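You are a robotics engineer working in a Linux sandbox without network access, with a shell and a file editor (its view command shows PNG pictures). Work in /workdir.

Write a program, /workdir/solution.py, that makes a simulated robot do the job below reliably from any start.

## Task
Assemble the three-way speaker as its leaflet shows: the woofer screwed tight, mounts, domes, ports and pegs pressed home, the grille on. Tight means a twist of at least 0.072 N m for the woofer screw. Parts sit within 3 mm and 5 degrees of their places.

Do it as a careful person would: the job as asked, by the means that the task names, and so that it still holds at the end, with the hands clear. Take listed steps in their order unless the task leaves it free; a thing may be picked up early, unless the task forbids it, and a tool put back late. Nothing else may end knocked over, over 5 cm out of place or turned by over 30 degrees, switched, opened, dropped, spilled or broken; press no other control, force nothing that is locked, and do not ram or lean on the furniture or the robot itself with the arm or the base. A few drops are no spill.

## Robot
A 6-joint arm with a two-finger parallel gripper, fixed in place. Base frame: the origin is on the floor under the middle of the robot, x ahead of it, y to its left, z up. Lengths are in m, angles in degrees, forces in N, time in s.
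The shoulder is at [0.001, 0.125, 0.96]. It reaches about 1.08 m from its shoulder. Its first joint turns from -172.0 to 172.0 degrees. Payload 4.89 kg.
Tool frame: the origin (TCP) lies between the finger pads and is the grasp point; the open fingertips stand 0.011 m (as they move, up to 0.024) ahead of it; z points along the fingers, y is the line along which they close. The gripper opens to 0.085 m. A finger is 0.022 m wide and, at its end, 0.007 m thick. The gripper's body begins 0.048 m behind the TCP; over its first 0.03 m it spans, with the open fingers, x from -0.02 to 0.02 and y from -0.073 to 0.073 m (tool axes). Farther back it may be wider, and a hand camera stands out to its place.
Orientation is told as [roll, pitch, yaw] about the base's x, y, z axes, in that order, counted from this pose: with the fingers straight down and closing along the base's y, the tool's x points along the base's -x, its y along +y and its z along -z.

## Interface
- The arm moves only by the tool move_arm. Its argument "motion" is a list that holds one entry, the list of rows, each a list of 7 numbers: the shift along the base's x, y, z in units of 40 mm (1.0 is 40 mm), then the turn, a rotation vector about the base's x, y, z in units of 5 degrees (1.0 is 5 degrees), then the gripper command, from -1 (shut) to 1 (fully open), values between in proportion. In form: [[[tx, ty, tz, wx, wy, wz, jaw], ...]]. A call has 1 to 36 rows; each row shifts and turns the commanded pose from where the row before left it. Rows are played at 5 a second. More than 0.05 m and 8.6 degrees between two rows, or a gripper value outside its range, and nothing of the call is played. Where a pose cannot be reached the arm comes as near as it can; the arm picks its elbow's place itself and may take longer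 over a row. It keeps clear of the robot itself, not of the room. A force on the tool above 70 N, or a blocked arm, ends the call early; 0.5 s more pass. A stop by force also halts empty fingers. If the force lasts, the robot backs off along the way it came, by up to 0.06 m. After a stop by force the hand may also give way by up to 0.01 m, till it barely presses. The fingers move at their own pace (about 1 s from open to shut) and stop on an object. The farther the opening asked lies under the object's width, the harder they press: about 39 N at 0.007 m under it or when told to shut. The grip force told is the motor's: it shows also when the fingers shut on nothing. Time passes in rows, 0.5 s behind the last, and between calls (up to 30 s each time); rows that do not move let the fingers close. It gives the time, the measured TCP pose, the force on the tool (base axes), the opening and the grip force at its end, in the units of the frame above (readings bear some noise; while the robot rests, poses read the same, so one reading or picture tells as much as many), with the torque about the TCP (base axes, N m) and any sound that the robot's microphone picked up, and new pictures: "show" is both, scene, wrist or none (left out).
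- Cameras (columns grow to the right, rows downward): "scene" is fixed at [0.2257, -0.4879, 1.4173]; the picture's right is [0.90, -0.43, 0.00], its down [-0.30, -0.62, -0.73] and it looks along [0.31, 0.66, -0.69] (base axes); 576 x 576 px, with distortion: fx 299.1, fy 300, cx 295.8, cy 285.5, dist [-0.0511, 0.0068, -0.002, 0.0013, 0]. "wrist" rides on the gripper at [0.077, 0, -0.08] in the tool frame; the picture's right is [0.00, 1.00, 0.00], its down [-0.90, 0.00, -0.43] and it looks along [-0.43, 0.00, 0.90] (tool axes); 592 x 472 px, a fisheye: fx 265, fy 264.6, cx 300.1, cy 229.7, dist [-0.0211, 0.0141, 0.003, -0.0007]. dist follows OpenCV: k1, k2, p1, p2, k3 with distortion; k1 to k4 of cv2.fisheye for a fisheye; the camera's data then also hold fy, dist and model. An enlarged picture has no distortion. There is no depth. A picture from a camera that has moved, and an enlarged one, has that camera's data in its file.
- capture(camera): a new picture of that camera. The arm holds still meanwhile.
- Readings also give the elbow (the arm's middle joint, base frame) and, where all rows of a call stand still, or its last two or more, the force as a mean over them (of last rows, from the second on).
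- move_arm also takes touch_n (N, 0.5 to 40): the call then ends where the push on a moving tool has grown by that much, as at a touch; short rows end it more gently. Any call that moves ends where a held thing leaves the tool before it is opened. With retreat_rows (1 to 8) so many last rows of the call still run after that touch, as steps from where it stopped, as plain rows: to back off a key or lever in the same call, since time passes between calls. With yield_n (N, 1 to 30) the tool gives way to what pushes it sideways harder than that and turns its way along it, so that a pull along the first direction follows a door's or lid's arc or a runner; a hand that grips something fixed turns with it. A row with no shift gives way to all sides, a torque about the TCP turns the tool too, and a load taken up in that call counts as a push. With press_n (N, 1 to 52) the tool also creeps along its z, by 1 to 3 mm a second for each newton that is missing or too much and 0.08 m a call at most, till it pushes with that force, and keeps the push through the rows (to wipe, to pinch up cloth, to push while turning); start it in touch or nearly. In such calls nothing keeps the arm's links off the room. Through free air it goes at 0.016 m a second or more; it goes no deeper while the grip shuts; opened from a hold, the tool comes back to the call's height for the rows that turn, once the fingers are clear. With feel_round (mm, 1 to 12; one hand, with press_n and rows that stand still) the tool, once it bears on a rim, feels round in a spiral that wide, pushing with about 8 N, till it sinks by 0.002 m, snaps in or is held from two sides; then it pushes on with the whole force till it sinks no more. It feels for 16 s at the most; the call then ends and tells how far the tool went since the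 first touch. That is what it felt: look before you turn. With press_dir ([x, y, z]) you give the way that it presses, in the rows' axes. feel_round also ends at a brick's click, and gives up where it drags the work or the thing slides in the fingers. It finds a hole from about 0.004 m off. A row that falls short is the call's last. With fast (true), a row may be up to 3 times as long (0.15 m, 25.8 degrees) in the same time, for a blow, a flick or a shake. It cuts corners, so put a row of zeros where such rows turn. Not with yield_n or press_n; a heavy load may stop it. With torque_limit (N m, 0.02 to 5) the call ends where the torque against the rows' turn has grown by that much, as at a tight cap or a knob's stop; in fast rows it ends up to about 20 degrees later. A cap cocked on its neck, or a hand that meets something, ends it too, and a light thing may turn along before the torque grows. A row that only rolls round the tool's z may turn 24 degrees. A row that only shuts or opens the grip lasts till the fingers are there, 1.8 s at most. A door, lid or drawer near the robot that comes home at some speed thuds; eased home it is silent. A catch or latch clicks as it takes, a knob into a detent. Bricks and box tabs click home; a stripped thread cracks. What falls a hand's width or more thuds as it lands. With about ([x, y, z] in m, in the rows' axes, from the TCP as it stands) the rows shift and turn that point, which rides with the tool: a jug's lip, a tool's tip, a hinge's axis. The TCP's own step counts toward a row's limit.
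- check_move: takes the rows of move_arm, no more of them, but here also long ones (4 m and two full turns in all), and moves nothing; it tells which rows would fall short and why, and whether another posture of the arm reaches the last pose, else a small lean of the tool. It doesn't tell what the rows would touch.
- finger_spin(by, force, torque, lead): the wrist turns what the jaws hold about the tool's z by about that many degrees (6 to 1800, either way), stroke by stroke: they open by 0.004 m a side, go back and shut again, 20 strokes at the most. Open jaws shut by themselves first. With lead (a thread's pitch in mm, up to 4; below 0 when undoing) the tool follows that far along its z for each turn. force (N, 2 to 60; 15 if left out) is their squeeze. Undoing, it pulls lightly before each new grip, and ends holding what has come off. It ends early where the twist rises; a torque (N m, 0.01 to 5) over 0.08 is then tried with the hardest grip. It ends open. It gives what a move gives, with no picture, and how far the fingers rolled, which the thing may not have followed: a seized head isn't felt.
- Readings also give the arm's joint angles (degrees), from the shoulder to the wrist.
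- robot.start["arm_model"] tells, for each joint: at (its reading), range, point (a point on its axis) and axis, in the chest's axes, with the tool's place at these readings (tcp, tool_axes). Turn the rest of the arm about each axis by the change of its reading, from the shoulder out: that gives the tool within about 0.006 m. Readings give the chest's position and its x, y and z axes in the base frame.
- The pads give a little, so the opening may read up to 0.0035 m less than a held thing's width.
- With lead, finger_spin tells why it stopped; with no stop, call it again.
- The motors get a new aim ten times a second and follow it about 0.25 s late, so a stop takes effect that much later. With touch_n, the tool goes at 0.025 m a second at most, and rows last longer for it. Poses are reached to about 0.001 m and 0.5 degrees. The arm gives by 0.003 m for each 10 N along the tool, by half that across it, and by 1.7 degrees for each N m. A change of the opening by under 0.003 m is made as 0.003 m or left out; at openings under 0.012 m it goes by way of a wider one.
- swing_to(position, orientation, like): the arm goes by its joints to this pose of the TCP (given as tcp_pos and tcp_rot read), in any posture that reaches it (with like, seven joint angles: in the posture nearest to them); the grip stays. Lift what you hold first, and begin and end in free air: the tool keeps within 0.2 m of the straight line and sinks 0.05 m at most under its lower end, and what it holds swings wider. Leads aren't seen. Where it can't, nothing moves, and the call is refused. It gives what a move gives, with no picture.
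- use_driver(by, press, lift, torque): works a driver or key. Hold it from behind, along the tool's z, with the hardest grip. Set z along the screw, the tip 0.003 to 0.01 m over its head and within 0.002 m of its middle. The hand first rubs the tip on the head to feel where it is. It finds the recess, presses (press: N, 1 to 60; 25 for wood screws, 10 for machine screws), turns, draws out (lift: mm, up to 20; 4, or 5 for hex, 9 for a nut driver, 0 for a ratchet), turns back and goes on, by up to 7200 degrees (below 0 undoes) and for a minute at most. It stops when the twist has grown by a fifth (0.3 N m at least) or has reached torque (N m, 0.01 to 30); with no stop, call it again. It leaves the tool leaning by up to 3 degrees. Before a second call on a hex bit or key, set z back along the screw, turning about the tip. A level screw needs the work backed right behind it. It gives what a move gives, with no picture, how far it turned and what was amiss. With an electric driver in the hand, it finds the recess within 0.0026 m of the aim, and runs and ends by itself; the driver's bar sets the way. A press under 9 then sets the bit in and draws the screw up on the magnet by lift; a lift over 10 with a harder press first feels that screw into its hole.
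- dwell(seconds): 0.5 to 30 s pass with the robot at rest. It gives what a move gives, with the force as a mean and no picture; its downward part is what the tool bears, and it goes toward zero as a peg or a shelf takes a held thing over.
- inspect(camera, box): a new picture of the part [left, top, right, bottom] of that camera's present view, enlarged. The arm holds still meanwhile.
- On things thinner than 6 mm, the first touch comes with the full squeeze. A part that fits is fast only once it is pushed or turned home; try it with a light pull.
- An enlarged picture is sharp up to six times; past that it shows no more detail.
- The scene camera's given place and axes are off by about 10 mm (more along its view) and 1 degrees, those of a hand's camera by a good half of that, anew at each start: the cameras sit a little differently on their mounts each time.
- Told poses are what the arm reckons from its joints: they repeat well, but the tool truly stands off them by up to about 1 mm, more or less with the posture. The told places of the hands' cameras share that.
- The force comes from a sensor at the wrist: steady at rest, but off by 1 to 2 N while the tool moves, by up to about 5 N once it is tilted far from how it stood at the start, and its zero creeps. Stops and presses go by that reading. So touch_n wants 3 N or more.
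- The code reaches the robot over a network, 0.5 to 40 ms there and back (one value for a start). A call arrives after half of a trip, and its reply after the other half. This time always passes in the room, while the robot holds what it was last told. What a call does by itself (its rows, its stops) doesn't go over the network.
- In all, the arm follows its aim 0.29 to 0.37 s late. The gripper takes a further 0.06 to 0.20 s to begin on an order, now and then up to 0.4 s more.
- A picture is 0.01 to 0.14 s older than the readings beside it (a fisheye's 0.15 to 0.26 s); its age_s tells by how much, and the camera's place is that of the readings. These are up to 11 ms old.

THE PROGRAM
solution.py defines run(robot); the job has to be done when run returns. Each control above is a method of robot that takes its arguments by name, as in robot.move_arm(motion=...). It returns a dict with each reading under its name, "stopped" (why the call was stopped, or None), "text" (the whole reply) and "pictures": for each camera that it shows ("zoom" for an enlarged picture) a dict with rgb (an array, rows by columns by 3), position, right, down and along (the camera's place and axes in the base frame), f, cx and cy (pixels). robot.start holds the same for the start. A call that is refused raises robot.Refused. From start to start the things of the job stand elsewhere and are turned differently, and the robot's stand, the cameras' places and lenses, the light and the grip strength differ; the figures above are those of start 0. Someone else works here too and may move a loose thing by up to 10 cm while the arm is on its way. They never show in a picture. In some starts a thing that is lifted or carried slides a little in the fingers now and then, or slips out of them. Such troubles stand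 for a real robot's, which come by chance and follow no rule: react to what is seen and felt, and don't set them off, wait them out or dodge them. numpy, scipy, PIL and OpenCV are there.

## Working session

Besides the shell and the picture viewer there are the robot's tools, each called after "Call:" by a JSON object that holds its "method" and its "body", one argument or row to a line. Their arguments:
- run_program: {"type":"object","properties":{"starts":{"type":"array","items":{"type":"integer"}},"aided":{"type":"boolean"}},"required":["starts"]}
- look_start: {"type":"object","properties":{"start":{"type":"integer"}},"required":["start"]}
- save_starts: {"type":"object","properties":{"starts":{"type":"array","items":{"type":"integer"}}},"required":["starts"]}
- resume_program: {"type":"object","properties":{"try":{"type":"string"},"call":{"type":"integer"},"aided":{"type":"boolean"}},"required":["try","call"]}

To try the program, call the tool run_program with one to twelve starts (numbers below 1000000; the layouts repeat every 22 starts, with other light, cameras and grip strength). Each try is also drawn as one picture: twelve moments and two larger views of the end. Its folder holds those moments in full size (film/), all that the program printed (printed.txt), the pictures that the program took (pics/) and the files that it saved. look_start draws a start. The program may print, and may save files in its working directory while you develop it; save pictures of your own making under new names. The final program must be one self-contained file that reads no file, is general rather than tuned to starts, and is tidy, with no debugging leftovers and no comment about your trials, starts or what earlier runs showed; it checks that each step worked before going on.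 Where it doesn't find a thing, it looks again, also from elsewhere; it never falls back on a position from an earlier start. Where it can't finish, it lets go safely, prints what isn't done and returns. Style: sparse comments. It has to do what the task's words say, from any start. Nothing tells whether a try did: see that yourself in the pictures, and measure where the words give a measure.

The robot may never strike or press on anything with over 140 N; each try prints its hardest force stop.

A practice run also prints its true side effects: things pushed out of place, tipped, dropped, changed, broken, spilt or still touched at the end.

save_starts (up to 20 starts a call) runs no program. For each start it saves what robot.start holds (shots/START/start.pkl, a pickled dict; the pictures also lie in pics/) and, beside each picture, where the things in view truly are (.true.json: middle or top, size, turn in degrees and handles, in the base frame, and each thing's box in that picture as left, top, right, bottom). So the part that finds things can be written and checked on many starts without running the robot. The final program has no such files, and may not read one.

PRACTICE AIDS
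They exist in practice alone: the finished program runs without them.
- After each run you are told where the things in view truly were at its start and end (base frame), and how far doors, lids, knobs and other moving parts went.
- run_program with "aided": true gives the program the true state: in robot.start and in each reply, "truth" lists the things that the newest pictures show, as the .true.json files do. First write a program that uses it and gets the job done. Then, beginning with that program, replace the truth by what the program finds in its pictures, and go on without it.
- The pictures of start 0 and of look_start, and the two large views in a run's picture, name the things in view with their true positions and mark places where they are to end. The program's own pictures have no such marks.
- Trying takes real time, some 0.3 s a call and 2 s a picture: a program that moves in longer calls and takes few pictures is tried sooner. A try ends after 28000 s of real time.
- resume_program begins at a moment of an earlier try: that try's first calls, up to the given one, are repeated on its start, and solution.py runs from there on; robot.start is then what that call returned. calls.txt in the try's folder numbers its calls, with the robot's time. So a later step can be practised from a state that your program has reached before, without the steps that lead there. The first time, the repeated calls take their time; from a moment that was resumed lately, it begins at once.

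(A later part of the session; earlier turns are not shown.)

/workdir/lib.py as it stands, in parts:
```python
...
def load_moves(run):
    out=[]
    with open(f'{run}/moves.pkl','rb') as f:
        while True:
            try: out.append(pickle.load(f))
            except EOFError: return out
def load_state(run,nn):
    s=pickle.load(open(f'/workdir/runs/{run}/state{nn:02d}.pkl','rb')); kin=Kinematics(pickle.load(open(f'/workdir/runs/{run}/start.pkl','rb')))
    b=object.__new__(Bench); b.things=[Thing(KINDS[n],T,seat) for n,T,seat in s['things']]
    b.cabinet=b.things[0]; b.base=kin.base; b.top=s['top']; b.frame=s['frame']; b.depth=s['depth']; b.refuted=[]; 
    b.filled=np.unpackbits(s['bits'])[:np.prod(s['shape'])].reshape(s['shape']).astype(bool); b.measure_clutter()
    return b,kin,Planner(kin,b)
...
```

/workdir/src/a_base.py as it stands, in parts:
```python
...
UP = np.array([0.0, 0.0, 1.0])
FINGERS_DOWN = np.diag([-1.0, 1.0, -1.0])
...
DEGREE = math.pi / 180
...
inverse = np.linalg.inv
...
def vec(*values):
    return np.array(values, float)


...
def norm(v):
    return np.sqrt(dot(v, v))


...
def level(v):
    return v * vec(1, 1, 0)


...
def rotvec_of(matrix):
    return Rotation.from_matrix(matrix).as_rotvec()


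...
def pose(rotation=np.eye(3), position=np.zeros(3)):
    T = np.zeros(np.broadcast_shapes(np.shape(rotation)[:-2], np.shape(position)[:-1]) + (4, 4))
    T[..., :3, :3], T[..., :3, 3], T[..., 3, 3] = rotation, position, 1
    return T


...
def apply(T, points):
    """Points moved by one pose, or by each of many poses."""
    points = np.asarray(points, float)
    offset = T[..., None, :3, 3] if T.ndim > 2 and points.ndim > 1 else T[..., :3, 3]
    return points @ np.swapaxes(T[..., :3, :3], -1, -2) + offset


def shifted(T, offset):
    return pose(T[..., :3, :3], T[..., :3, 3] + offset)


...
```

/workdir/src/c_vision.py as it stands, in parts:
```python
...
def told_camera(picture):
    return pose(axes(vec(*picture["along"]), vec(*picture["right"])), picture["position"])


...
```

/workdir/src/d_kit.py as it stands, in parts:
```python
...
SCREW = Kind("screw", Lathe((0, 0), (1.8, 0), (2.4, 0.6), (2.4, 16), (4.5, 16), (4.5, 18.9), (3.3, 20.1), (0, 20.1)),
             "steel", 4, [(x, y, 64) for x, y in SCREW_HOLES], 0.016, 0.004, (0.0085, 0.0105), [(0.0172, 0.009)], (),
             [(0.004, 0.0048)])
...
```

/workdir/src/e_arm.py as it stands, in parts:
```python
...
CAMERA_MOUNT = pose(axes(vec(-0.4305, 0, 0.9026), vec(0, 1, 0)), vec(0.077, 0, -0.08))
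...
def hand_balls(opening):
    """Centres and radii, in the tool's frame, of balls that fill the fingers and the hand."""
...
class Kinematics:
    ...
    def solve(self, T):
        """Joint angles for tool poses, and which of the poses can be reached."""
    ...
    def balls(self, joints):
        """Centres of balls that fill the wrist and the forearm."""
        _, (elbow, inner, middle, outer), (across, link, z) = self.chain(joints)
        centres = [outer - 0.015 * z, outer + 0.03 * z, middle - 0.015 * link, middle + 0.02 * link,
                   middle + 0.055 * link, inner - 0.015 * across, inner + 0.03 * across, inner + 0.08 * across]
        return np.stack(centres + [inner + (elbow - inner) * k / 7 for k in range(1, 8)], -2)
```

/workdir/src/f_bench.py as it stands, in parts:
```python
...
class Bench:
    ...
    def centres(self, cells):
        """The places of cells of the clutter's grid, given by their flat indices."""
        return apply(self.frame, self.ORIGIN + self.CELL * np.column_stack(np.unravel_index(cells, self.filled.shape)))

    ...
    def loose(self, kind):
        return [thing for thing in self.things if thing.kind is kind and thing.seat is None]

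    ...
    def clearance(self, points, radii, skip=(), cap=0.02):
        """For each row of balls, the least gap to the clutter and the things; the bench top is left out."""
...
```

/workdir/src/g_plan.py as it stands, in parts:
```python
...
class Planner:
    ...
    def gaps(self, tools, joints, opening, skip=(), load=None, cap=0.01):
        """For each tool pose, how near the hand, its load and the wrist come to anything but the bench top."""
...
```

Call:
{"method": "run_program", "body": {
  "starts": [66,67,46,70,60,61]
}}

```text
start 66: the program ran to its end; ended at 1306 s after 664 calls; force stops 0; side effects: none; picture: runs/035_start66/film.png
truly, at the start (base frame, m): three-way cabinet middle [0.761, 0.528, 0.758], turned 45.0 degrees; square woofer middle [0.876, 0.364, 0.753], turned -53.0 degrees; slatted grille middle [0.513, 0.739, 0.725], turned -26.0 degrees; midrange mount middle [0.521, 0.38, 0.74], turned -158.0 degrees; dome midrange middle [0.834, 0.237, 0.739], turned -73.0 degrees; tweeter mount middle [0.692, 0.255, 0.735], turned -67.0 degrees; dome tweeter middle [0.788, 0.08, 0.734], turned 165.0 degrees; bass port middle [0.604, 0.266, 0.736], turned 62.0 degrees; bass port middle [0.947, 0.055, 0.736], turned -11.0 degrees; grille peg middle [0.539, 0.661, 0.737], turned 7.0 degrees; grille peg middle [0.575, 0.703, 0.736], turned 64.0 degrees; grille peg middle [0.598, 0.727, 0.737], turned 115.0 degrees; grille peg middle [0.486, 0.648, 0.732], turned -92.0 degrees; peg block middle [0.424, 0.537, 0.73], turned -45.0 degrees; black terminal nut middle [0.276, 0.813, 0.73], turned -45.0 degrees
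truly, at the end (base frame, m): three-way cabinet middle [0.755, 0.527, 0.758], turned 45.0 degrees; square woofer middle [0.711, 0.484, 0.785], turned -45.0 degrees; slatted grille middle [0.755, 0.527, 0.831], turned -135.0 degrees; midrange mount middle [0.772, 0.544, 0.782], turned -157.0 degrees; dome midrange middle [0.772, 0.544, 0.795], turned -58.0 degrees; tweeter mount middle [0.826, 0.597, 0.787], turned -174.0 degrees; dome tweeter middle [0.826, 0.597, 0.8], turned -164.0 degrees; bass port middle [0.769, 0.61, 0.778], turned 167.0 degrees; bass port middle [0.838, 0.54, 0.778], turned -119.0 degrees; grille peg middle [0.798, 0.663, 0.812], turned -166.0 degrees; grille peg middle [0.891, 0.569, 0.812], turned -150.0 degrees; leaflet middle [0.959, 0.692, 0.853], turned -45.0 degrees; peg block middle [0.424, 0.537, 0.73], turned -45.0 degrees
The speaker is assembled.

start 67: the program ran to its end; ended at 1351 s after 688 calls; force stops 0; side effects: none; picture: runs/035_start67/film.png
truly, at the start (base frame, m): three-way cabinet middle [0.752, 0.473, 0.758], turned 137.0 degrees; square woofer middle [1.019, 0.371, 0.753], turned 147.0 degrees; slatted grille middle [0.511, 0.683, 0.725], turned -41.0 degrees; midrange mount middle [0.548, 0.387, 0.74], turned 99.0 degrees; dome midrange middle [0.946, 0.244, 0.739], turned -128.0 degrees; tweeter mount middle [0.663, 0.355, 0.735], turned -49.0 degrees; dome tweeter middle [0.875, 0.086, 0.734], turned -113.0 degrees; bass port middle [0.619, 0.242, 0.736], turned 142.0 degrees; bass port middle [0.848, 0.285, 0.736], turned 117.0 degrees; grille peg middle [0.516, 0.679, 0.737], turned -155.0 degrees; grille peg middle [0.584, 0.704, 0.737], turned -146.0 degrees; grille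 peg middle [0.615, 0.392, 0.727], turned -149.0 degrees; grille peg middle [0.651, 0.291, 0.727], turned 68.0 degrees; screw block middle [0.788, 0.166, 0.73], turned -45.0 degrees; peg block middle [0.424, 0.537, 0.73], turned -45.0 degrees
truly, at the end (base frame, m): three-way cabinet middle [0.748, 0.472, 0.758], turned 139.0 degrees; square woofer middle [0.794, 0.431, 0.785], turned 139.0 degrees; slatted grille middle [0.748, 0.472, 0.831], turned -41.0 degrees; midrange mount middle [0.73, 0.488, 0.782], turned 72.0 degrees; dome midrange middle [0.73, 0.488, 0.795], turned -110.0 degrees; tweeter mount middle [0.673, 0.538, 0.787], turned -31.0 degrees; dome tweeter middle [0.673, 0.538, 0.8], turned -79.0 degrees; bass port middle [0.664, 0.48, 0.778], turned 138.0 degrees; bass port middle [0.729, 0.554, 0.778], turned 144.0 degrees; grille peg middle [0.697, 0.605, 0.812], turned -176.0 degrees; grille peg middle [0.798, 0.339, 0.812], turned 153.0 degrees; leaflet middle [0.895, 0.7, 0.853], turned -36.0 degrees; screw block middle [0.788, 0.166, 0.73], turned -45.0 degrees
truly, parts that move: way bar (green end pushed in: it drives in; red: o slides from -5 (shut) to 5 (open) mm: 5 at the start, 5 to 5 on the way, 5 at the end
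the woofer is not where it was; trying again
the screw is not tight; trying again
The speaker is assembled.

start 46: the program ran to its end; ended at 2409 s after 1380 calls; force stops 0; side effects: tw peg3 on the floor; picture: runs/035_start46/film.png
truly, at the start (base frame, m): three-way cabinet middle [0.736, 0.235, 0.758], turned 46.0 degrees; square woofer middle [0.913, 0.173, 0.753], turned 42.0 degrees; slatted grille middle [0.476, 0.472, 0.725], turned -45.0 degrees; woofer screw middle [0.689, 0.019, 0.723], turned -112.0 degrees; midrange mount middle [0.484, 0.144, 0.74], turned -131.0 degrees; dome midrange middle [0.81, 0.059, 0.739], turned -14.0 degrees; tweeter mount middle [0.675, 0.449, 0.735], turned 43.0 degrees; dome tweeter middle [0.856, -0.012, 0.734], turned -167.0 degrees; bass port middle [0.551, 0.075, 0.736], turned -7.0 degrees; bass port middle [0.626, -0.005, 0.736], turned -3.0 degrees; grille peg middle [0.542, 0.257, 0.727], turned -116.0 degrees; grille peg middle [0.25, 0.325, 0.727], turned -148.0 degrees; grille peg middle [0.388, 0.482, 0.727], turned 46.0 degrees; grille peg middle [0.394, 0.245, 0.727], turned -72.0 degrees; screw block middle [0.753, -0.081, 0.73], turned -45.0 degrees
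truly, at the end (base frame, m): three-way cabinet middle [0.734, 0.23, 0.758], turned 45.0 degrees; square woofer middle [0.69, 0.187, 0.785], turned 45.0 degrees; slatted grille middle [0.476, 0.472, 0.725], turned -45.0 degrees; midrange mount middle [0.751, 0.247, 0.782], turned 138.0 degrees; dome midrange middle [0.751, 0.247, 0.795], turned 0.0 degrees; tweeter mount middle [0.805, 0.3, 0.787], turned 27.0 degrees; dome tweeter middle [0.805, 0.3, 0.8], turned -136.0 degrees; bass port middle [0.817, 0.243, 0.778], turned 120.0 degrees; bass port middle [0.748, 0.313, 0.778], turned 120.0 degrees; grille peg middle [0.777, 0.365, 0.812], turned 149.0 degrees; grille peg middle [0.69, 0.094, 0.812], turned 16.0 degrees; grille peg middle [0.598, 0.189, 0.812], turned -149.0 degrees; leaflet middle [0.919, 0.439, 0.853], turned -46.0 degrees; peg block middle [0.395, 0.302, 0.73], turned -58.0 degrees
truly, parts that move: way bar (green end pushed in: it drives in; red: o slides from -5 (shut) to 5 (open) mm: 5 at the start, 5 to 5 on the way, 5 at the end; electric cross screwdriver shaft turns from 0 (shut) to 360 (open) degrees: 0 at the start, 0 to 0 on the way, 0 at the end
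stopped in row 6: the held thing left the tool; trying again
the screw could not be taken where it was; trying again
the peg is not in its place; trying again
the peg is not in its place; trying again
the peg slid in the fingers; trying again
the peg is not in its place; trying again
stopped in row 4: the held thing left the tool; trying again
stopped in row 27: the held thing left the tool; trying again
no loose peg was found; trying again
no loose peg was found; trying again
no loose peg was found; trying again
no loose peg was found; trying again
no loose peg was found; trying again
no loose peg was found; trying again
no loose peg was found; trying again
no loose peg was found; trying again
no loose peg was found; trying again
no loose peg was found; trying again
no loose peg was found; trying again
no loose peg was found
Not done: peg 4 home, grille home

start 70: the program ran to its end; ended at 1425 s after 770 calls; force stops 0; side effects: none; picture: runs/035_start70/film.png
truly, at the start (base frame, m): three-way cabinet middle [0.799, 0.458, 0.758], turned 146.0 degrees; square woofer middle [1.031, 0.345, 0.753], turned -77.0 degrees; slatted grille middle [0.534, 0.685, 0.725], turned -47.0 degrees; midrange mount middle [0.571, 0.382, 0.74], turned 26.0 degrees; dome midrange middle [0.855, 0.226, 0.739], turned -54.0 degrees; tweeter mount middle [0.661, 0.334, 0.735], turned -34.0 degrees; dome tweeter middle [0.928, 0.135, 0.734], turned 100.0 degrees; bass port middle [0.599, 0.272, 0.736], turned 32.0 degrees; bass port middle [0.935, 0.033, 0.736], turned -95.0 degrees; grille peg middle [0.551, 0.552, 0.737], turned -122.0 degrees; grille peg middle [0.529, 0.5, 0.727], turned -133.0 degrees; grille peg middle [0.655, 0.193, 0.727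], turned 112.0 degrees; grille peg middle [0.716, 0.269, 0.727], turned -172.0 degrees; peg block middle [0.434, 0.543, 0.73], turned -47.0 degrees
truly, at the end (base frame, m): three-way cabinet middle [0.801, 0.455, 0.758], turned 144.0 degrees; square woofer middle [0.851, 0.418, 0.785], turned -37.0 degrees; slatted grille middle [0.801, 0.456, 0.831], turned -37.0 degrees; midrange mount middle [0.782, 0.47, 0.782], turned 37.0 degrees; dome midrange middle [0.782, 0.47, 0.795], turned -30.0 degrees; tweeter mount middle [0.721, 0.515, 0.787], turned -26.0 degrees; dome tweeter middle [0.721, 0.515, 0.8], turned 122.0 degrees; bass port middle [0.717, 0.456, 0.778], turned 146.0 degrees; bass port middle [0.776, 0.535, 0.778], turned -142.0 degrees; grille peg middle [0.942, 0.434, 0.812], turned -127.0 degrees; grille peg middle [0.863, 0.327, 0.812], turned 173.0 degrees; grille peg middle [0.739, 0.583, 0.812], turned -126.0 degrees; leaflet middle [1.006, 0.636, 0.853], turned -46.0 degrees; electric cross screwdriver middle [1.042, 0.123, 0.879], turned 39.0 degrees
the screw is not tight; trying again
The speaker is assembled.

start 60: the program ran to its end; ended at 224 s after 116 calls; force stops 0; side effects: tw screw3 is still touched; picture: runs/035_start60/film.png
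truly, at the start (base frame, m): three-way cabinet middle [0.495, -0.566, 0.758], turned -135.0 degrees; square woofer middle [0.411, -0.795, 0.753], turned 27.0 degrees; slatted grille middle [0.804, -0.41, 0.725], turned -158.0 degrees; midrange mount middle [0.647, -0.613, 0.74], turned -106.0 degrees; dome midrange middle [0.285, -0.744, 0.739], turned 6.0 degrees; tweeter mount middle [0.438, -0.389, 0.735], turned -33.0 degrees; dome tweeter middle [0.061, -0.698, 0.734], turned 117.0 degrees; bass port middle [0.305, -0.487, 0.736], turned 71.0 degrees; bass port middle [0.387, -0.506, 0.736], turned -126.0 degrees; grille peg middle [0.732, -0.496, 0.736], turned 14.0 degrees; grille peg middle [0.736, -0.4, 0.736], turned -163.0 degrees; grille peg middle [0.836, -0.364, 0.727], turned 105.0 degrees; grille peg middle [0.467, -0.28, 0.727], turned -17.0 degrees; electric cross screwdriver middle [0.155, -0.754, 0.879], turned -50.0 degrees; screw block middle [0.202, -0.612, 0.73], turned -135.0 degrees; way bar (green end pushed in: it drives in; red: o middle [0.151, -0.757, 0.828], slid to 0.005 (shut -0.005, open 0.005)
truly, at the end (base frame, m): three-way cabinet middle [0.495, -0.566, 0.758], turned -135.0 degrees; square woofer middle [0.539, -0.522, 0.785], turned 45.0 degrees; slatted grille middle [0.804, -0.41, 0.725], turned -158.0 degrees; woofer screw middle [0.336, -0.857, 0.783], turned -86.0 degrees; midrange mount middle [0.647, -0.613, 0.74], turned -106.0 degrees; dome midrange middle [0.285, -0.744, 0.739], turned 6.0 degrees; tweeter mount middle [0.438, -0.389, 0.735], turned -33.0 degrees; bass port middle [0.305, -0.487, 0.736], turned 71.0 degrees; bass port middle [0.387, -0.506, 0.736], turned -126.0 degrees; grille peg middle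 [0.732, -0.496, 0.736], turned 14.0 degrees; grille peg middle [0.736, -0.4, 0.736], turned -163.0 degrees; grille peg middle [0.836, -0.364, 0.727], turned 105.0 degrees; grille peg middle [0.467, -0.28, 0.727], turned -17.0 degrees; cross screwdriver middle [0.209, -0.817, 0.821], turned -50.0 degrees; tool block middle [0.182, -0.785, 0.755], turned -50.0 degrees; electric cross screwdriver shaft middle [0.155, -0.753, 0.775], turned to 0.0 degrees (shut 0.0, open 360.0)
truly, parts that move: way bar (green end pushed in: it drives in; red: o slides from -5 (shut) to 5 (open) mm: 5 at the start, 5 to 5 on the way, 5 at the end; electric cross screwdriver shaft turns from 0 (shut) to 360 (open) degrees: 0 at the start, 0 to 0 on the way, 0 at the end
the screw is not where it was; trying again
no free way; trying again
no free way; trying again
no free way; trying again
no free way; trying again
no free way; trying again
no free way; trying again
no free way; trying again
no free way; trying again
no free way; trying again
no free way; trying again
no free way
Not done: screw 2 set in, screw 3 set in, screw 4 set in, screw 1 tight, screw 2 tight, screw 3 tight, screw 4 tight, midrange mount home, tweeter mount home, midrange dome home, tweeter dome home, port 1 home, port 2 home, peg 1 home, peg 2 home, peg 3 home, peg 4 home, grille home

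start 61: the program ran to its end; ended at 320 s after 168 calls; force stops 0; side effects: none; picture: runs/035_start61/film.png
truly, at the start (base frame, m): three-way cabinet middle [0.767, 0.325, 0.758], turned 135.0 degrees; square woofer middle [0.985, 0.236, 0.753], turned -54.0 degrees; slatted grille middle [0.528, 0.599, 0.725], turned -34.0 degrees; midrange mount middle [0.516, 0.286, 0.74], turned 73.0 degrees; dome midrange middle [0.953, 0.113, 0.739], turned -135.0 degrees; tweeter mount middle [0.608, 0.258, 0.735], turned 134.0 degrees; dome tweeter middle [0.749, -0.013, 0.734], turned -41.0 degrees; bass port middle [0.665, 0.099, 0.736], turned -49.0 degrees; bass port middle [0.922, -0.071, 0.736], turned -96.0 degrees; grille peg middle [0.543, 0.626, 0.737], turned -65.0 degrees; grille peg middle [0.524, 0.182, 0.727], turned 145.0 degrees; grille peg middle [0.348, 0.54, 0.727], turned 27.0 degrees; peg block middle [0.424, 0.396, 0.73], turned -45.0 degrees
truly, at the end (base frame, m): three-way cabinet middle [0.767, 0.325, 0.758], turned 135.0 degrees; square woofer middle [0.81, 0.281, 0.785], turned -45.0 degrees; slatted grille middle [0.528, 0.599, 0.725], turned -34.0 degrees; woofer screw middle [0.737, 0.174, 0.723], turned -4.0 degrees; woofer screw middle [0.695, 0.195, 0.724], turned -164.0 degrees; midrange mount middle [0.516, 0.286, 0.74], turned 73.0 degrees; dome midrange middle [0.953, 0.113, 0.739], turned -135.0 degrees; tweeter mount middle [0.608, 0.258, 0.735], turned 134.0 degrees; dome tweeter middle [0.749, -0.013, 0.734], turned -41.0 degrees; bass port middle [0.665, 0.099, 0.736], turned -49.0 degrees; bass port middle [0.922, -0.071, 0.736], turned -96.0 degrees; grille peg middle [0.543, 0.626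, 0.737], turned -65.0 degrees; grille peg middle [0.524, 0.182, 0.727], turned 145.0 degrees; grille peg middle [0.701, 0.569, 0.727], turned -19.0 degrees; grille peg middle [0.348, 0.54, 0.727], turned 27.0 degrees; leaflet middle [0.935, 0.556, 0.853], turned -44.0 degrees
truly, parts that move: way bar (green end pushed in: it drives in; red: o slides from -5 (shut) to 5 (open) mm: 5 at the start, 5 to 5 on the way, 5 at the end
the screw was not gripped; trying again
the screw was not gripped; trying again
the screw was not gripped; trying again
the screw was not gripped; trying again
the screw was not gripped; trying again
the screw was not gripped; trying again
the screw was not gripped; trying again
the screw was not gripped; trying again
the screw was not gripped; trying again
the screw was not gripped; trying again
the screw was not gripped; trying again
the screw was not gripped
Not done: screw 1 set in, screw 2 set in, screw 3 set in, screw 4 set in, screw 1 tight, screw 2 tight, screw 3 tight, screw 4 tight, midrange mount home, tweeter mount home, midrange dome home, tweeter dome home, port 1 home, port 2 home, peg 1 home, peg 2 home, peg 3 home, peg 4 home, grille home
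```

```bash
cd /workdir; W=190 ./lg 035_start60 0 300; grep cand runs/035_start60/log.txt | grep screw | cut -c1-120; grep checkpoint runs/035_start66/log.txt | tail -1
```

```text
78.8 survey [('cabinet', array([0.5 , -0.57, 0.76])), ('peg block', array([0.57, -0.25, 0.73])), ('screw block', array([0.2 , -0.61, 0.73])), ('grille', array([0.81, -0.41, 0
121.1 height 0.0001648 [0. -0. 0.] [-0.01 -0. -0. ] 0.9994
121.1 ===== woofer seated
121.1 plan woofer direct True cost 0.05/0.15 grasp 0.00 w 20/31 lean 6>6 r 0.87>0.71 z 753.1
126.5 #1 examine woofer q 0.93 d [0.08 -0.12 0. ] rot [0. 0. 0.01]
132.5 grip woofer width 0.0192 miss [0.16 0.18 -0.11] left 0 air 44.84
138.0 #2 regauge woofer q 0.93 d [-0.06 0.19 0.28] rot [-0.1 -0.14 0.12]
142.4 #4 regauge woofer q 0.89 d [0.03 -0.01 -0.08] rot [-0.01 -0.06 -0.04]
144.1 insert woofer depth 43.47 of 43.5 off [-0.21 -0.23 0.03] [-0.5, 2.0, -0.1]
146.8 #7 sight woofer q 0.83 d [-0.1 -0.48 -2.22] rot [-0.12 -0.16 -0.01] rise -0.22 astray 0.47 tilt [0.03 -0.2 ]
146.8 woofer holes 0.6351
146.8 ===== screw 1 set in
146.8 plan screw direct False cost 0.66/4.83 grasp 0.55 w 9/20 lean 0>0 r 0.66>0.70 z 723.3
153.1 #8 examine screw q 0.42 d [-0.21 0.35 -0. ] rot [-0. -0. 2.57]
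159.2 grip screw width 0.0087 miss [-0.15 -0.14 0.24] left 0 air 0.1979
168.6 plan screw direct True cost 2.24/4.49 grasp 1.10 w 9/20 lean 52>30 r 0.70>0.75 z 793.2
176.3 #9 examine screw q 0.43 d [0.69 0.02 0. ] rot [-0. -0. -0.57]
182.2 grip screw width 0.0087 miss [-0.45 0.12 0.81] left 0 air 0.8333
196.5 #10 regauge screw q 0.86 d [-0.08 -0.05 -0.2 ] rot [0.19 0.31 -0.01]
200.0 insert screw depth 7.938 of 7.5 off [0.39 -0.24 -0.44] [-0.7, -1.3, 0.2]
202.7 #13 sight screw q 0.84 d [-0.13 -0.18 0.61] rot [1.68 0.48 0. ] rise 5.12 astray 0.24 tilt [0.84 1.53]
202.7 ===== screw 2 set in
202.7 plan screw direct False cost 0.65/4.05 grasp 0.50 w 9/20 lean 0>0 r 0.70>0.68 z 723.3
209.0 #14 examine screw q 0 d [-0.02 0.02 -0. ] rot [0. -0. 0.02]
209.0 plan screw direct False cost 2.31/4.95 grasp 1.85 w 21/32 lean 37>8 r 0.90>0.70 z 723.3
216.5 #15 examine screw q 0.4 d [-0.57 -1.27 -0. ] rot [-0. -0. -0.69]
222.9 grip screw width 0.0201 miss [-0.12 0.07 0.48] left 1.604 air 0.4575
  78.8   183    cand screw block [ 202. -612.  731.] 0.86 0.87 1 0.95
  78.8   183    cand screw block [ 563. -258.  731.] 0.77 0.59 0.88 0.93
  78.8   184    cand screw block [ 515. -681.  731.] 0.74 0.15 0.59 0.24
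  78.8   184    cand screw block [992. -33. 731.] 0.74 0.14 0.49 0.62
  78.8   184    cand screw block [ 374. -667.  731.] 0.72 0.13 0.55 0.23
  78.8   184    cand screw block [ 107. -966.  731.] 0.69 0.1 0.94 0
  78.8   185    cand screw block [ 904. -363.  731.] 0.69 0.18 0.65 0.43
  78.8   215    cand screw [ 338. -856.  724.] 0.78 0.4 1 0.64
  78.8   216    cand screw [ 279. -610.  724.] 0.78 0.36 0.99 0.68
  78.8   216    cand screw [ 386. -777.  724.] 0.77 0.2 0 0.69
  78.8   217    cand screw [ 326. -639.  724.] 0.75 0.43 1 0.68
  78.8   217    cand screw [ 467. -829.  724.] 0.69 0.16 0.78 0.61
  78.8   218    cand screw [ 488. -425.  724.] 0.65 0.4 1 0.7
  78.8   219    cand screw [ 739. -659.  726.] 0.63 0.21 0.46 0.83
  78.8   219    cand screw [ 707. -641.  724.] 0.61 0.35 0.51 0.96
  78.8   220    cand screw [ 653. -693.  726.] 0.61 0.27 0.55 0.9
  78.8   221    cand screw [ 633. -715.  724.] 0.61 0.31 0.39 0.97
  78.8   222    cand screw [ 302. -513.  724.] 0.6 0.24 0.51 0.96
  78.8   223    cand screw [1115. -317.  724.] 0.59 0.25 0.38 0.99
  78.8   223    cand screw [ 540. -136.  724.] 0.55 0.22 0.51 0.98
1302.8  2142 checkpoint 0 cpu 128 MB 533
```

View /workdir/runs/035_start60/film.png

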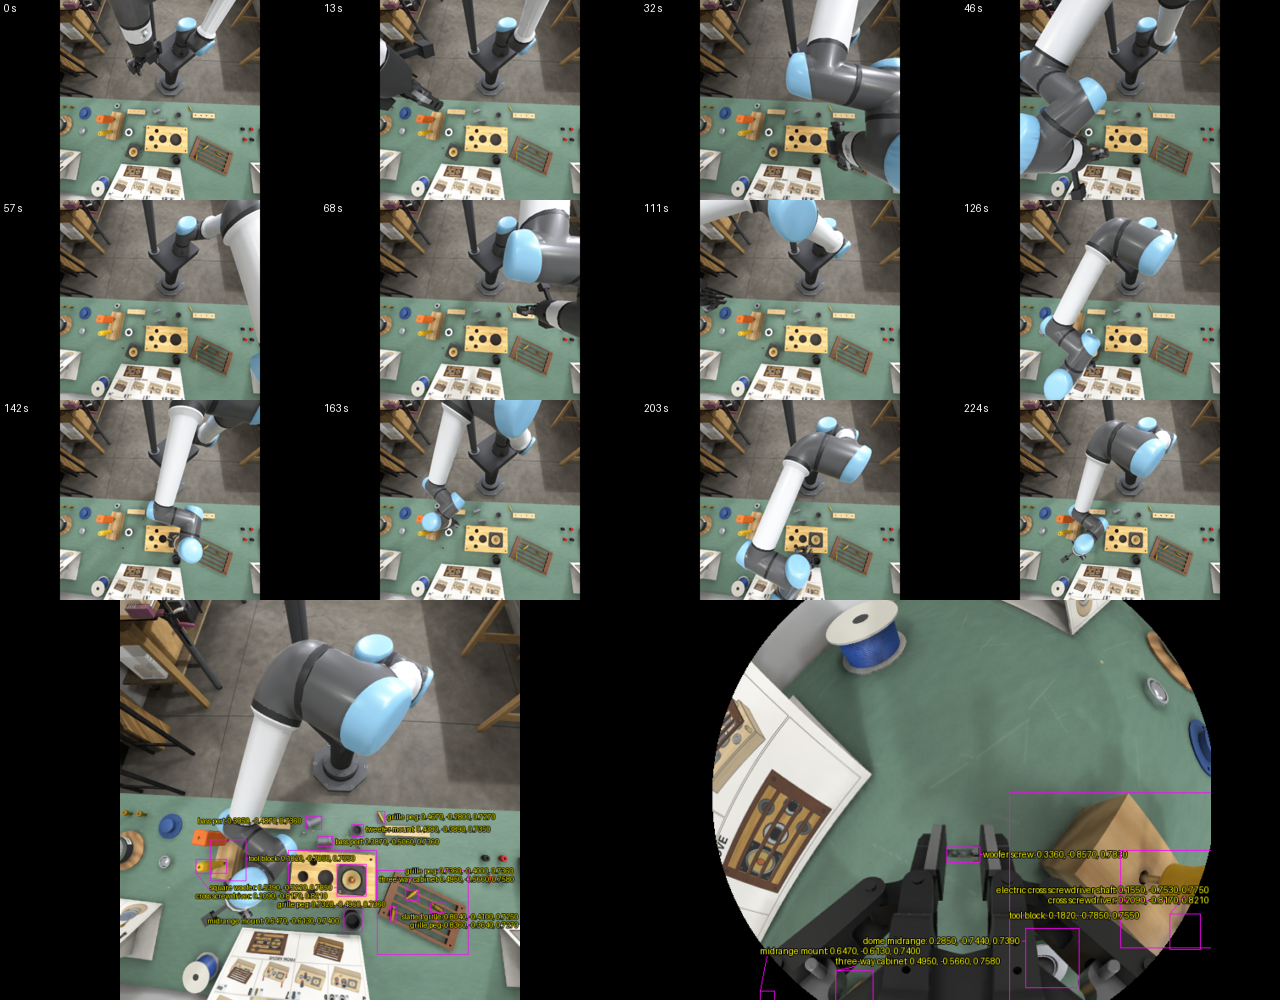

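```bash
cd /workdir && ls runs/035_start60/*.pkl | tail -8; cat > t55.py <<'E'
from lib import *
b,kin,P=load_state('035_start60',19)
M=load_moves('runs/035_start60')
A=M[-1]['T']; print(A, kin.solve(A)[0]/DEGREE)
t=min(b.loose(SCREW),key=lambda t:norm(t.centre-A[:3,3]))
pts,r=hand_balls(0.02); J=kin.solve(A)[0]
W=np.vstack([apply(A,pts),kin.balls(J)]); R=np.r_[r,kin.BALL_RADII]
g=b.clearance(W[:,None],R[:,None],[t],cap=.1); o=np.argsort(g)[:5]; print(g[o],o,len(pts),W[o])
for dz in (0,.02,.04,.08,.12,.2):
    T=shifted(A,UP*dz); print(dz,P.gaps(T[None],kin.solve(T[None])[0],.02,[t],cap=.05),kin.solve(T)[1])
for m in M[-6:]: print(m['t'],len(m['chain']),m['T'][:3,3])
C=b.centres(np.flatnonzero(b.filled)); near=C[norm(level(C-vec(.18,-.78,0)))<.15]; print(near.min(0),near.max(0))
E
python3 t55.py; W=190 ./lg 035_start61 100 330 | head -70
```

```text
runs/035_start60/f010.pkl
runs/035_start60/f013.pkl
runs/035_start60/f014.pkl
runs/035_start60/f015.pkl
runs/035_start60/moves.pkl
runs/035_start60/start.pkl
runs/035_start60/state18.pkl
runs/035_start60/state19.pkl
[[-0.0719 -0.9956 -0.0604  0.3376]
 [-0.7901  0.0938 -0.6058 -0.8515]
 [ 0.6088  0.0042 -0.7933  0.806 ]
 [ 0.      0.      0.      1.    ]] [ -77.5968   58.5451   69.6884  164.3406  100.8998 -165.8574]
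[-0.0004  0.0311  0.0329  0.0356  0.0359] [160  69 161  68  70] 155 [[ 0.1893 -0.658   0.9391]
 [ 0.2972 -0.8135  0.8505]
 [ 0.2332 -0.6483  0.9391]
 [ 0.3055 -0.8303  0.8298]
 [ 0.2888 -0.7968  0.8712]]
0 (array([-0.0004]), array([0.0593])) True
0.02 (array([-0.0026]), array([0.0793])) True
0.04 (array([0.0029]), array([0.0993])) True
0.08 (array([0.0288]), array([0.1393])) True
0.12 (array([0.0487]), array([0.1793])) True
0.2 (array([0.05]), array([0.2593])) True
209.0 17 [ 0.3264 -0.639   0.805 ]
215.4 12 [ 0.3387 -0.8505  0.8062]
216.5 2 [ 0.3388 -0.8504  0.8062]
221.5 11 [ 0.3375 -0.8518  0.7465]
222.9 2 [ 0.3377 -0.8517  0.747 ]
224.4 5 [ 0.3376 -0.8515  0.806 ]
[ 0.0979 -0.8804  0.7205] [ 0.2718 -0.6938  0.9725]
114.5 ===== woofer seated
114.5 plan woofer direct True cost 0.21/0.38 grasp 0.08 w 20/31 lean 18>18 r 0.96>0.80 z 752.4
118.8 #1 examine woofer q 0.95 d [0.38 0.48 0. ] rot [0. 0. 0.02]
124.6 grip woofer width 0.0191 miss [-0.25 0.56 0.13] left 0 air 46.83
129.4 #2 regauge woofer q 0.92 d [-3.46 -1.66 -1.5 ] rot [0.26 0.02 0.03]
134.5 insert woofer depth 33.97 of 43.5 off [-0.35 -0.42 9.53] [-2.3, -2.1, -4.0]
138.4 felt 45.87 off [-3.25 -2.62 -2.37] 1.519
141.2 #5 sight woofer q 0.94 d [0.13 -0.34 -2.27] rot [0.03 -0.06 -0.05] rise -0.27 astray 0.37 tilt [0.02 0.06]
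141.2 woofer holes 0.4019
141.2 ===== screw 1 set in
141.2 plan screw direct False cost 0.63/3.98 grasp 0.55 w 9/20 lean 0>0 r 0.56>0.60 z 722.7
146.4 #6 examine screw q 0.4 d [-0.18 0.38 -0. ] rot [-0. -0. 7.89]
146.4 plan screw direct False cost 0.57/3.94 grasp 0.55 w 9/20 lean 0>0 r 0.56>0.60 z 722.7
149.0 #7 examine screw q 0.44 d [0.03 0.06 -0. ] rot [0. -0. -0.01]
155.0 grip screw width 0 miss [-0.42 0.52 1.65] left 0 air 0.1981
158.0 plan screw direct False cost 0.57/3.94 grasp 0.55 w 9/20 lean 0>0 r 0.56>0.60 z 722.7
160.7 #8 examine screw q 0.38 d [1.24 -2.21 -0. ] rot [0. 0. 7.85]
160.7 plan screw direct True cost 2.14/3.72 grasp 1.10 w 9/20 lean 52>30 r 0.56>0.75 z 792.5
169.0 #9 examine screw q 0.3 d [0.51 -1.65 0. ] rot [0. 0. 0.65]
175.0 grip screw width 0 miss [-1.04 -0.28 0.83] left 0 air 0.4984
178.2 plan screw direct True cost 1.80/3.38 grasp 1.10 w 9/20 lean 52>30 r 0.56>0.75 z 792.5
181.0 #10 examine screw q 0.27 d [0.14 -0.4 -0. ] rot [-0. 0. 0.57]
187.0 grip screw width 0 miss [-1.25 -0.03 1.06] left 0 air 0.4984
190.0 plan screw direct True cost 1.80/3.38 grasp 1.10 w 9/20 lean 52>30 r 0.56>0.75 z 792.5
192.8 #11 examine screw q 0.3 d [0.14 -0.23 -0. ] rot [-0. 0. 0.46]
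198.8 grip screw width 0 miss [-0.73 -0.19 0.43] left 0 air 0.4984
202.0 plan screw direct True cost 1.80/3.38 grasp 1.10 w 9/20 lean 52>30 r 0.56>0.75 z 792.5
204.8 #12 examine screw q 0.29 d [0.61 -0.41 -0. ] rot [0. 0. 1.23]
210.7 grip screw width 0 miss [-1.21 0.04 0.79] left 0 air 0.4984
213.4 plan screw direct True cost 1.80/3.38 grasp 1.10 w 9/20 lean 52>30 r 0.56>0.75 z 792.5
216.2 #13 examine screw q 0.29 d [1.98 1.77 1.87] rot [-21.81 -8.63 -170.81]
216.2 plan screw direct False cost 0.95/4.04 grasp 0.55 w 9/20 lean 8>8 r 0.55>0.60 z 722.7
224.8 #14 examine screw q 0.3 d [-0.21 0.25 0. ] rot [-0. 0. 2.54]
230.7 grip screw width 0 miss [-0.51 0.54 1.33] left 0 air 0.2146
233.4 plan screw direct False cost 0.50/4.16 grasp 0.25 w 9/20 lean 0>0 r 0.70>0.68 z 722.7
239.9 #15 examine screw q 0.43 d [0.38 -0.19 0. ] rot [-0. 0. -1.1]
246.0 grip screw width 0 miss [-0.63 0.18 1.13] left 0 air 0.1984
250.4 plan screw direct False cost 0.26/3.91 grasp 0.25 w 9/20 lean 0>0 r 0.71>0.69 z 722.7
253.7 #16 examine screw q 0.44 d [2.95 -0.05 0. ] rot [0. -0. 5.68]
259.7 grip screw width 0 miss [0.49 0.33 1.89] left 0 air 0.1992
264.2 plan screw direct False cost 0.26/3.90 grasp 0.25 w 9/20 lean 0>0 r 0.71>0.69 z 722.7
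267.3 #17 examine screw q 0.5 d [-2.46 0.93 0. ] rot [-0. -0. -0.8]
273.1 grip screw width 0 miss [0.35 -0.1 0.98] left 0 air 0.1998
276.5 plan screw direct False cost 0.26/3.90 grasp 0.25 w 9/20 lean 0>0 r 0.71>0.69 z 722.7
279.6 #18 examine screw q 0.43 d [-2.1 1.85 -0. ] rot [0. 0. -4.48]
285.7 grip screw width 0 miss [-0.63 0.24 2.18] left 0 air 0.1996
290.1 plan screw direct False cost 0.26/3.91 grasp 0.25 w 9/20 lean 0>0 r 0.70>0.69 z 722.7
293.5 #19 examine screw q 0.44 d [0.47 0.22 0. ] rot [0. -0. -0.23]
299.7 grip screw width 0 miss [0.19 0.33 1.68] left 0 air 0.1996
304.2 plan screw direct False cost 0.26/3.91 grasp 0.25 w 9/20 lean 0>0 r 0.70>0.69 z 722.7
307.6 #20 examine screw q 0.45 d [-2.31 1.64 0. ] rot [0. -0. 2.05]
313.6 grip screw width 0 miss [0.15 0.11 1.76] left 0 air 0.1997
```

```bash
cd /workdir && grep -v cand runs/035_start61/log.txt | head -14 | cut -c1-260; for r in 035_start66 035_start67 035_start46 035_start70 035_start60; do grep -A0 "height" runs/$r/log.txt; done; python3 - <<'E'
from lib import *
M=load_moves('runs/035_start61')
for m in M:
    if 95<m['t']<116: print(m['t'],len(m['chain']),m['T'][:3,3],m['chain'][-1][:3,3],m['stop'],m['F'])
import pickle
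s=pickle.load(open('runs/035_start61/state19.pkl','rb')); print(s['top'],s['lens'])
E
```

```text
  73.6   310 survey [('cabinet', array([0.77, 0.32, 0.76])), ('peg block', array([0.43, 0.4 , 0.73])), ('grille', array([0.53, 0.6 , 0.72])), ('screw block', array([0.41, 0.41, 0.73])), ('midrange mount', array([0.52, 0.29, 0.74])), ('tweeter mount', array([0.
 114.5   338 ===== woofer seated
 114.5   338 plan woofer direct True cost 0.21/0.38 grasp 0.08 w 20/31 lean 18>18 r 0.96>0.80 z 752.4
 118.8   342    #1 examine woofer q 0.95 d [0.38 0.48 0.  ] rot [0.   0.   0.02]
 124.6   347 grip woofer width 0.0191 miss [-0.25  0.56  0.13] left 0 air 46.83
 129.4   354    #2 regauge woofer q 0.92 d [-3.46 -1.66 -1.5 ] rot [0.26 0.02 0.03]
 129.4   354    #3 register cabinet q 0.96 d [-0.03  0.44 -0.04] rot [ 0.    0.   -0.02]
 132.8   358    move {'touch_n': 6} | stopped in row 7: touch |  F [-1.5, -1.0, -4.0] err [-0.35 -0.22  7.13]
 134.5   361    move {'touch_n': 6} | stopped in row 4: touch |  F [-2.3, -2.1, -4.0] err [-0.35 -0.42 10.53]
 134.5   361 insert woofer depth 33.97 of 43.5 off [-0.35 -0.42  9.53] [-2.3, -2.1, -4.0]
 138.4   368    move {'press_n': 10, 'press_dir': [0, 0, -1], 'feel_round': 3} | stopped in row 5: it sank and bears again, or is held from two sides |  F [-1.7, -1.2, -1.6] err [ -2.9  -2.2 -11.9]
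 138.4   368 felt 45.87 off [-3.25 -2.62 -2.37] 1.519
 141.2   372    #4 register cabinet q 0.96 d [0.32 0.02 0.14] rot [0.   0.   0.04]
 141.2   373    #5 sight woofer q 0.94 d [ 0.13 -0.34 -2.27] rot [ 0.03 -0.06 -0.05] rise -0.27 astray 0.37 tilt [0.02 0.06]
 123.5   365 height -0.000713 [-0.01  0.01  0.  ] [-0.01 -0.01 -0.  ] 0.9987
 109.3   300 height -0.0003641 [-0.  0.  0.] [-0.   -0.01  0.  ] 1.002
 123.2   363 height -0.0006798 [-0.01 -0.   -0.01] [-0.   -0.01 -0.01] 0.9995
 106.2   322 height -0.0006031 [ 0. -0.  0.] [-0.   -0.01 -0.  ] 1.001
 121.1   324 height 0.0001648 [ 0. -0.  0.] [-0.01 -0.   -0.  ] 0.9994
105.3 2 [0.7895 0.0315 1.0305] [0.7898 0.0316 1.0306] None [0.1, 0.6, 0.0]
108.7 14 [0.7971 0.3749 0.8703] [0.7965 0.3747 0.8701] None [-0.4, -0.3, -0.6]
113.0 13 [0.7969 0.3742 0.8162] [0.7965 0.3747 0.8151] None [-0.5, 0.2, 0.0]
114.5 5 [0.797  0.3745 0.8654] [0.7966 0.3745 0.8654] None [-0.3, -0.2, -0.1]
0.7198931866703377 ((0.16749024391174316, 0.14055323600769043), array([[ 1.    , -0.0012,  0.0057,  0.001 ],
       [ 0.0011,  1.    ,  0.0076,  0.0053],
       [-0.0057, -0.0076,  1.    , -0.0207],
       [ 0.    ,  0.    ,  0.    ,  1.    ]]), np.float64(0.9997114249109298))
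```

```bash
cd /workdir && python3 - <<'E'
from lib import *
import pickle
s=pickle.load(open('runs/035_start61/state19.pkl','rb')); print(np.array(s['biases'])[-8:]*1000); print([(n,T[:3,3]) for n,T,_ in s['things']][:3])
st=pickle.load(open('runs/035_start61/start.pkl','rb')); print(st['tcp_pos'],st['tcp_rot'],st['pictures']['wrist']['position'])
M=load_moves('runs/035_start61')
for m in M:
    if 105<m['t']<116 or 150<m['t']<156: print(m['t'],m['T'],m['w'],m['F'],m['guards'])
E
grep -n "^[0-9]* 1[01][0-9]\.[0-9] s" runs/035_start61/calls.txt | cut -c1-200; ls runs/035_start61/pics | sed -n 76,100p
```

```text
[[ 1.2993  0.4114 -7.3444]
 [ 1.4946  0.2103 -7.2175]
 [ 1.4946  0.2103 -7.2175]
 [ 3.2322  1.4187 -6.7423]
 [ 3.2336  1.409  -6.7457]
 [ 5.0489  1.7792 -5.7381]
 [ 4.5456  2.572  -5.6859]
 [ 4.8426  2.5244 -5.4012]]
[('cabinet', array([0.7676, 0.3251, 0.72  ])), ('peg block', array([0.4252, 0.3958, 0.7199])), ('grille', array([0.5294, 0.5987, 0.7199]))]
[0.3175, 0.2958, 1.064] [0.0, 0.0, -0.1] [0.2439 0.2961 1.1371]
105.3 [[-0.9532 -0.0471 -0.2987  0.7895]
 [-0.045   0.9989 -0.0141  0.0315]
 [ 0.299   0.     -0.9542  1.0305]
 [ 0.      0.      0.      1.    ]] 0.0194 [0.1, 0.6, 0.0] {}
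108.7 [[-0.8669 -0.4985  0.0002  0.7971]
 [-0.4985  0.8669 -0.0039  0.3749]
 [ 0.0017 -0.0035 -1.      0.8703]
 [ 0.      0.      0.      1.    ]] 0.0194 [-0.4, -0.3, -0.6] {}
113.0 [[-0.8669 -0.4985  0.0002  0.7969]
 [-0.4985  0.8669 -0.0039  0.3742]
 [ 0.0017 -0.0035 -1.      0.8162]
 [ 0.      0.      0.      1.    ]] 0.0194 [-0.5, 0.2, 0.0] {'touch_n': 4}
114.5 [[-0.8669 -0.4985  0.0002  0.797 ]
 [-0.4985  0.8669 -0.0039  0.3745]
 [ 0.0017 -0.0035 -1.      0.8654]
 [ 0.      0.      0.      1.    ]] 0.0194 [-0.3, -0.2, -0.1] {}
153.5 [[-0.9923 -0.1236 -0.0071  0.5824]
 [-0.1236  0.9923  0.0009  0.1555]
 [ 0.007   0.0017 -1.      0.7427]
 [ 0.      0.      0.      1.    ]] 0.0202 [-0.3, -0.4, 0.2] {'touch_n': 4}
155.0 [[-0.9923 -0.1236 -0.0054  0.583 ]
 [-0.1236  0.9923  0.0011  0.1554]
 [ 0.0052  0.0017 -1.      0.7451]
 [ 0.      0.      0.      1.    ]] 0.0 [-0.6, 0.0, 6.2] {}
65:65 105.3 s move_arm
66:66 108.7 s move_arm
67:67 108.7 s capture
68:68 108.7 s inspect
69:69 113.0 s move_arm
70:70 114.5 s move_arm
71:71 117.5 s move_arm
72:72 118.8 s move_arm
73:73 118.8 s inspect
062_zoom.png
064_wrist.json
064_wrist.png
065_zoom.json
065_zoom.png
068_wrist.json
068_wrist.png
069_zoom.json
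069_zoom.png
071_wrist.json
071_wrist.png
072_zoom.json
072_zoom.png
075_wrist.json
075_wrist.png
076_zoom.json
076_zoom.png
080_wrist.json
080_wrist.png
081_zoom.json
081_zoom.png
087_zoom.json
087_zoom.png
093_zoom.json
093_zoom.png
```

```bash
cd /workdir && python3 - <<'E'
from lib import *
import pickle
seen={}
for f in sorted(glob.glob('shots/*/start.pkl'))+sorted(glob.glob('runs/*/start.pkl')):
    n=int(f.split('/')[1].split('start')[-1]); 
    if n in seen: continue
    st=pickle.load(open(f,'rb'))
    if 'arm_model' not in st: continue
    T=pose(Rotation.from_euler("xyz", st["tcp_rot"], degrees=True).as_matrix() @ FINGERS_DOWN,st['tcp_pos'])
    M=inverse(T)@told_camera(st['pictures']['wrist']); p=st['pictures']['wrist']
    seen[n]=f"{n} {M[:3,3]*1000} {rotvec_of(M[:3,:3]@CAMERA_MOUNT[:3,:3].T)/DEGREE} f {p['f']:.1f} {p['rgb'].shape} {st['arm_model']['tcp']}"
np.set_printoptions(precision=2)
for n in sorted(seen): print(seen[n])
E
```

```text
0 [ 76.9385  -0.9    -79.2658] [-0.0148 -0.0308  0.0443] f 265.0 (472, 592, 3) [0.4121, 0.3134, 0.1038]
1 [ 77.4   0.  -79.4] [ 0.0007 -0.0564  0.0118] f 265.0 (472, 592, 3) [0.5847, 0.2475, 0.0906]
2 [ 76.5006  -0.4054 -79.5994] [-0.0378 -0.0384 -0.0035] f 265.0 (472, 592, 3) [0.5235, 0.2896, 0.0632]
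3 [ 76.4  -0.6 -79.1] [ 0.0969  0.0129 -0.0834] f 265.0 (472, 592, 3) [0.1799, 0.4725, 0.0569]
4 [ 76.861    0.4    -79.7343] [-0.0772 -0.0205 -0.1042] f 265.0 (472, 592, 3) [0.2768, 0.5159, 0.1241]
5 [ 76.5   0.6 -79.8] [0.0025 0.0333 0.0214] f 265.0 (472, 592, 3) [0.4088, -0.1666, 0.0901]
6 [ 77.3  -0.6 -79.4] [-0.0549 -0.0256 -0.0447] f 265.0 (472, 592, 3) [0.6149, 0.0589, 0.031]
7 [ 77.3385  -0.4383 -79.2645] [-0.0184  0.0845 -0.0249] f 265.0 (472, 592, 3) [0.5538, 0.08, 0.055]
8 [ 76.6   0.4 -79.3] [-0.0095 -0.0076  0.0067] f 265.0 (472, 592, 3) [0.5298, 0.1835, 0.0268]
9 [ 77.5992  -0.5354 -79.4   ] [0.1069 0.0511 0.0221] f 265.0 (472, 592, 3) [0.5602, -0.0146, 0.0742]
10 [ 76.7  -0.7 -79.5] [-0.0263  0.0256 -0.0647] f 265.0 (472, 592, 3) [0.5545, 0.0794, 0.0504]
11 [ 77.4   0.1 -79.6] [0.053  0.0616 0.0752] f 265.0 (472, 592, 3) [0.5119, 0.3734, 0.1189]
12 [ 77.6378   0.2353 -79.0646] [-0.1094 -0.0565  0.1027] f 265.0 (472, 592, 3) [0.4376, 0.293, 0.1037]
13 [ 79.6009   0.4611 -78.1   ] [ 0.0558  0.082  -0.1237] f 265.0 (472, 592, 3) [0.3858, 0.3225, 0.0647]
14 [ 76.5008  -0.3665 -79.2   ] [-0.0836  0.0512  0.0755] f 265.0 (472, 592, 3) [0.5984, 0.0023, 0.0268]
15 [ 76.5  -0.2 -79.2] [-0.0531 -0.0488 -0.0351] f 265.0 (472, 592, 3) [0.2972, 0.5208, 0.106]
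16 [ 76.3      0.1614 -79.4004] [-0.0399 -0.0384  0.0071] f 265.0 (472, 592, 3) [0.447, -0.3637, 0.0694]
17 [ 76.4   0.3 -79.9] [ 0.0861 -0.0256  0.0058] f 265.0 (472, 592, 3) [0.6463, 0.0038, 0.115]
18 [ 76.3  -0.3 -79.2] [-0.0893  0.0512 -0.039 ] f 265.0 (472, 592, 3) [0.2801, 0.3903, 0.0883]
19 [ 76.6034   0.6942 -79.3013] [-0.0237 -0.1028 -0.0013] f 265.0 (472, 592, 3) [0.5205, 0.2083, 0.0481]
20 [ 77.3   0.2 -79.6] [-0.0131  0.0384 -0.0524] f 265.0 (472, 592, 3) [0.1629, -0.4085, 0.1035]
21 [ 77.6382   0.0582 -79.3653] [-0.0325 -0.0613  0.015 ] f 265.0 (472, 592, 3) [0.5692, -0.1631, 0.1248]
22 [ 77.5622  -0.2644 -79.3355] [ 0.0482  0.0796 -0.0277] f 265.0 (472, 592, 3) [0.434, 0.1946, 0.1223]
23 [ 76.761   -0.2342 -79.5341] [ 0.057   0.1204 -0.02  ] f 265.0 (472, 592, 3) [0.2946, 0.3452, 0.069]
24 [ 77.1   0.4 -79.4] [-0.0752  0.0333  0.0512] f 265.0 (472, 592, 3) [0.388, -0.2038, 0.1137]
26 [ 77.299    0.6349 -79.5   ] [0.099  0.0233 0.0121] f 265.0 (472, 592, 3) [0.2875, 0.5638, 0.0582]
28 [ 76.6396   0.5665 -79.2664] [ 0.0494 -0.0924 -0.0437] f 265.0 (472, 592, 3) [0.238, 0.5535, 0.0485]
34 [ 77.4999   0.1353 -79.4   ] [-0.0375  0.005  -0.0477] f 265.0 (472, 592, 3) [0.5601, 0.0293, 0.0914]
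36 [ 77.3001   0.0349 -79.4   ] [ 0.042   0.1717 -0.0022] f 265.0 (472, 592, 3) [0.3507, 0.387, 0.0738]
38 [ 76.7  -0.4 -79.5] [ 0.057  -0.018  -0.1062] f 265.0 (472, 592, 3) [0.5588, -0.1901, 0.0428]
39 [ 77.7385  -0.7617 -79.2659] [ 0.0861 -0.0616 -0.0242] f 265.0 (472, 592, 3) [0.5971, -0.0841, 0.1155]
44 [ 77.4   0.  -79.5] [-0.0132  0.0232  0.0278] f 265.0 (472, 592, 3) [0.4713, 0.425, 0.0367]
45 [ 77.0376   0.6342 -79.3657] [-0.075   0.0179 -0.0093] f 265.0 (472, 592, 3) [0.4094, 0.2973, 0.0948]
46 [ 77.1   0.5 -79.5] [0.0838 0.0512 0.0506] f 265.0 (472, 592, 3) [0.5699, -0.2696, 0.0293]
48 [ 77.3995   0.4731 -79.0993] [-0.0792 -0.095   0.0764] f 265.0 (472, 592, 3) [0.5423, 0.1409, 0.0648]
60 [ 76.5987   0.5558 -79.6024] [-0.0494  0.0132  0.0637] f 265.0 (472, 592, 3) [0.1837, -0.3956, 0.1266]
61 [ 73.6004   0.1715 -73.1   ] [-0.0027 -0.0128 -0.0412] f 265.0 (472, 592, 3) [0.3173, 0.2958, 0.1041]
66 [ 76.502    0.2939 -79.7006] [-0.0326 -0.0515 -0.0088] f 265.0 (472, 592, 3) [0.2614, 0.512, 0.069]
67 [ 76.7392  -0.6    -79.6662] [-0.1094  0.018  -0.0635] f 265.0 (472, 592, 3) [0.5236, 0.1997, 0.0452]
70 [ 76.    0.  -79.3] [-0.0152  0.1024  0.1385] f 265.0 (472, 592, 3) [0.5077, 0.2646, 0.0818]
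```

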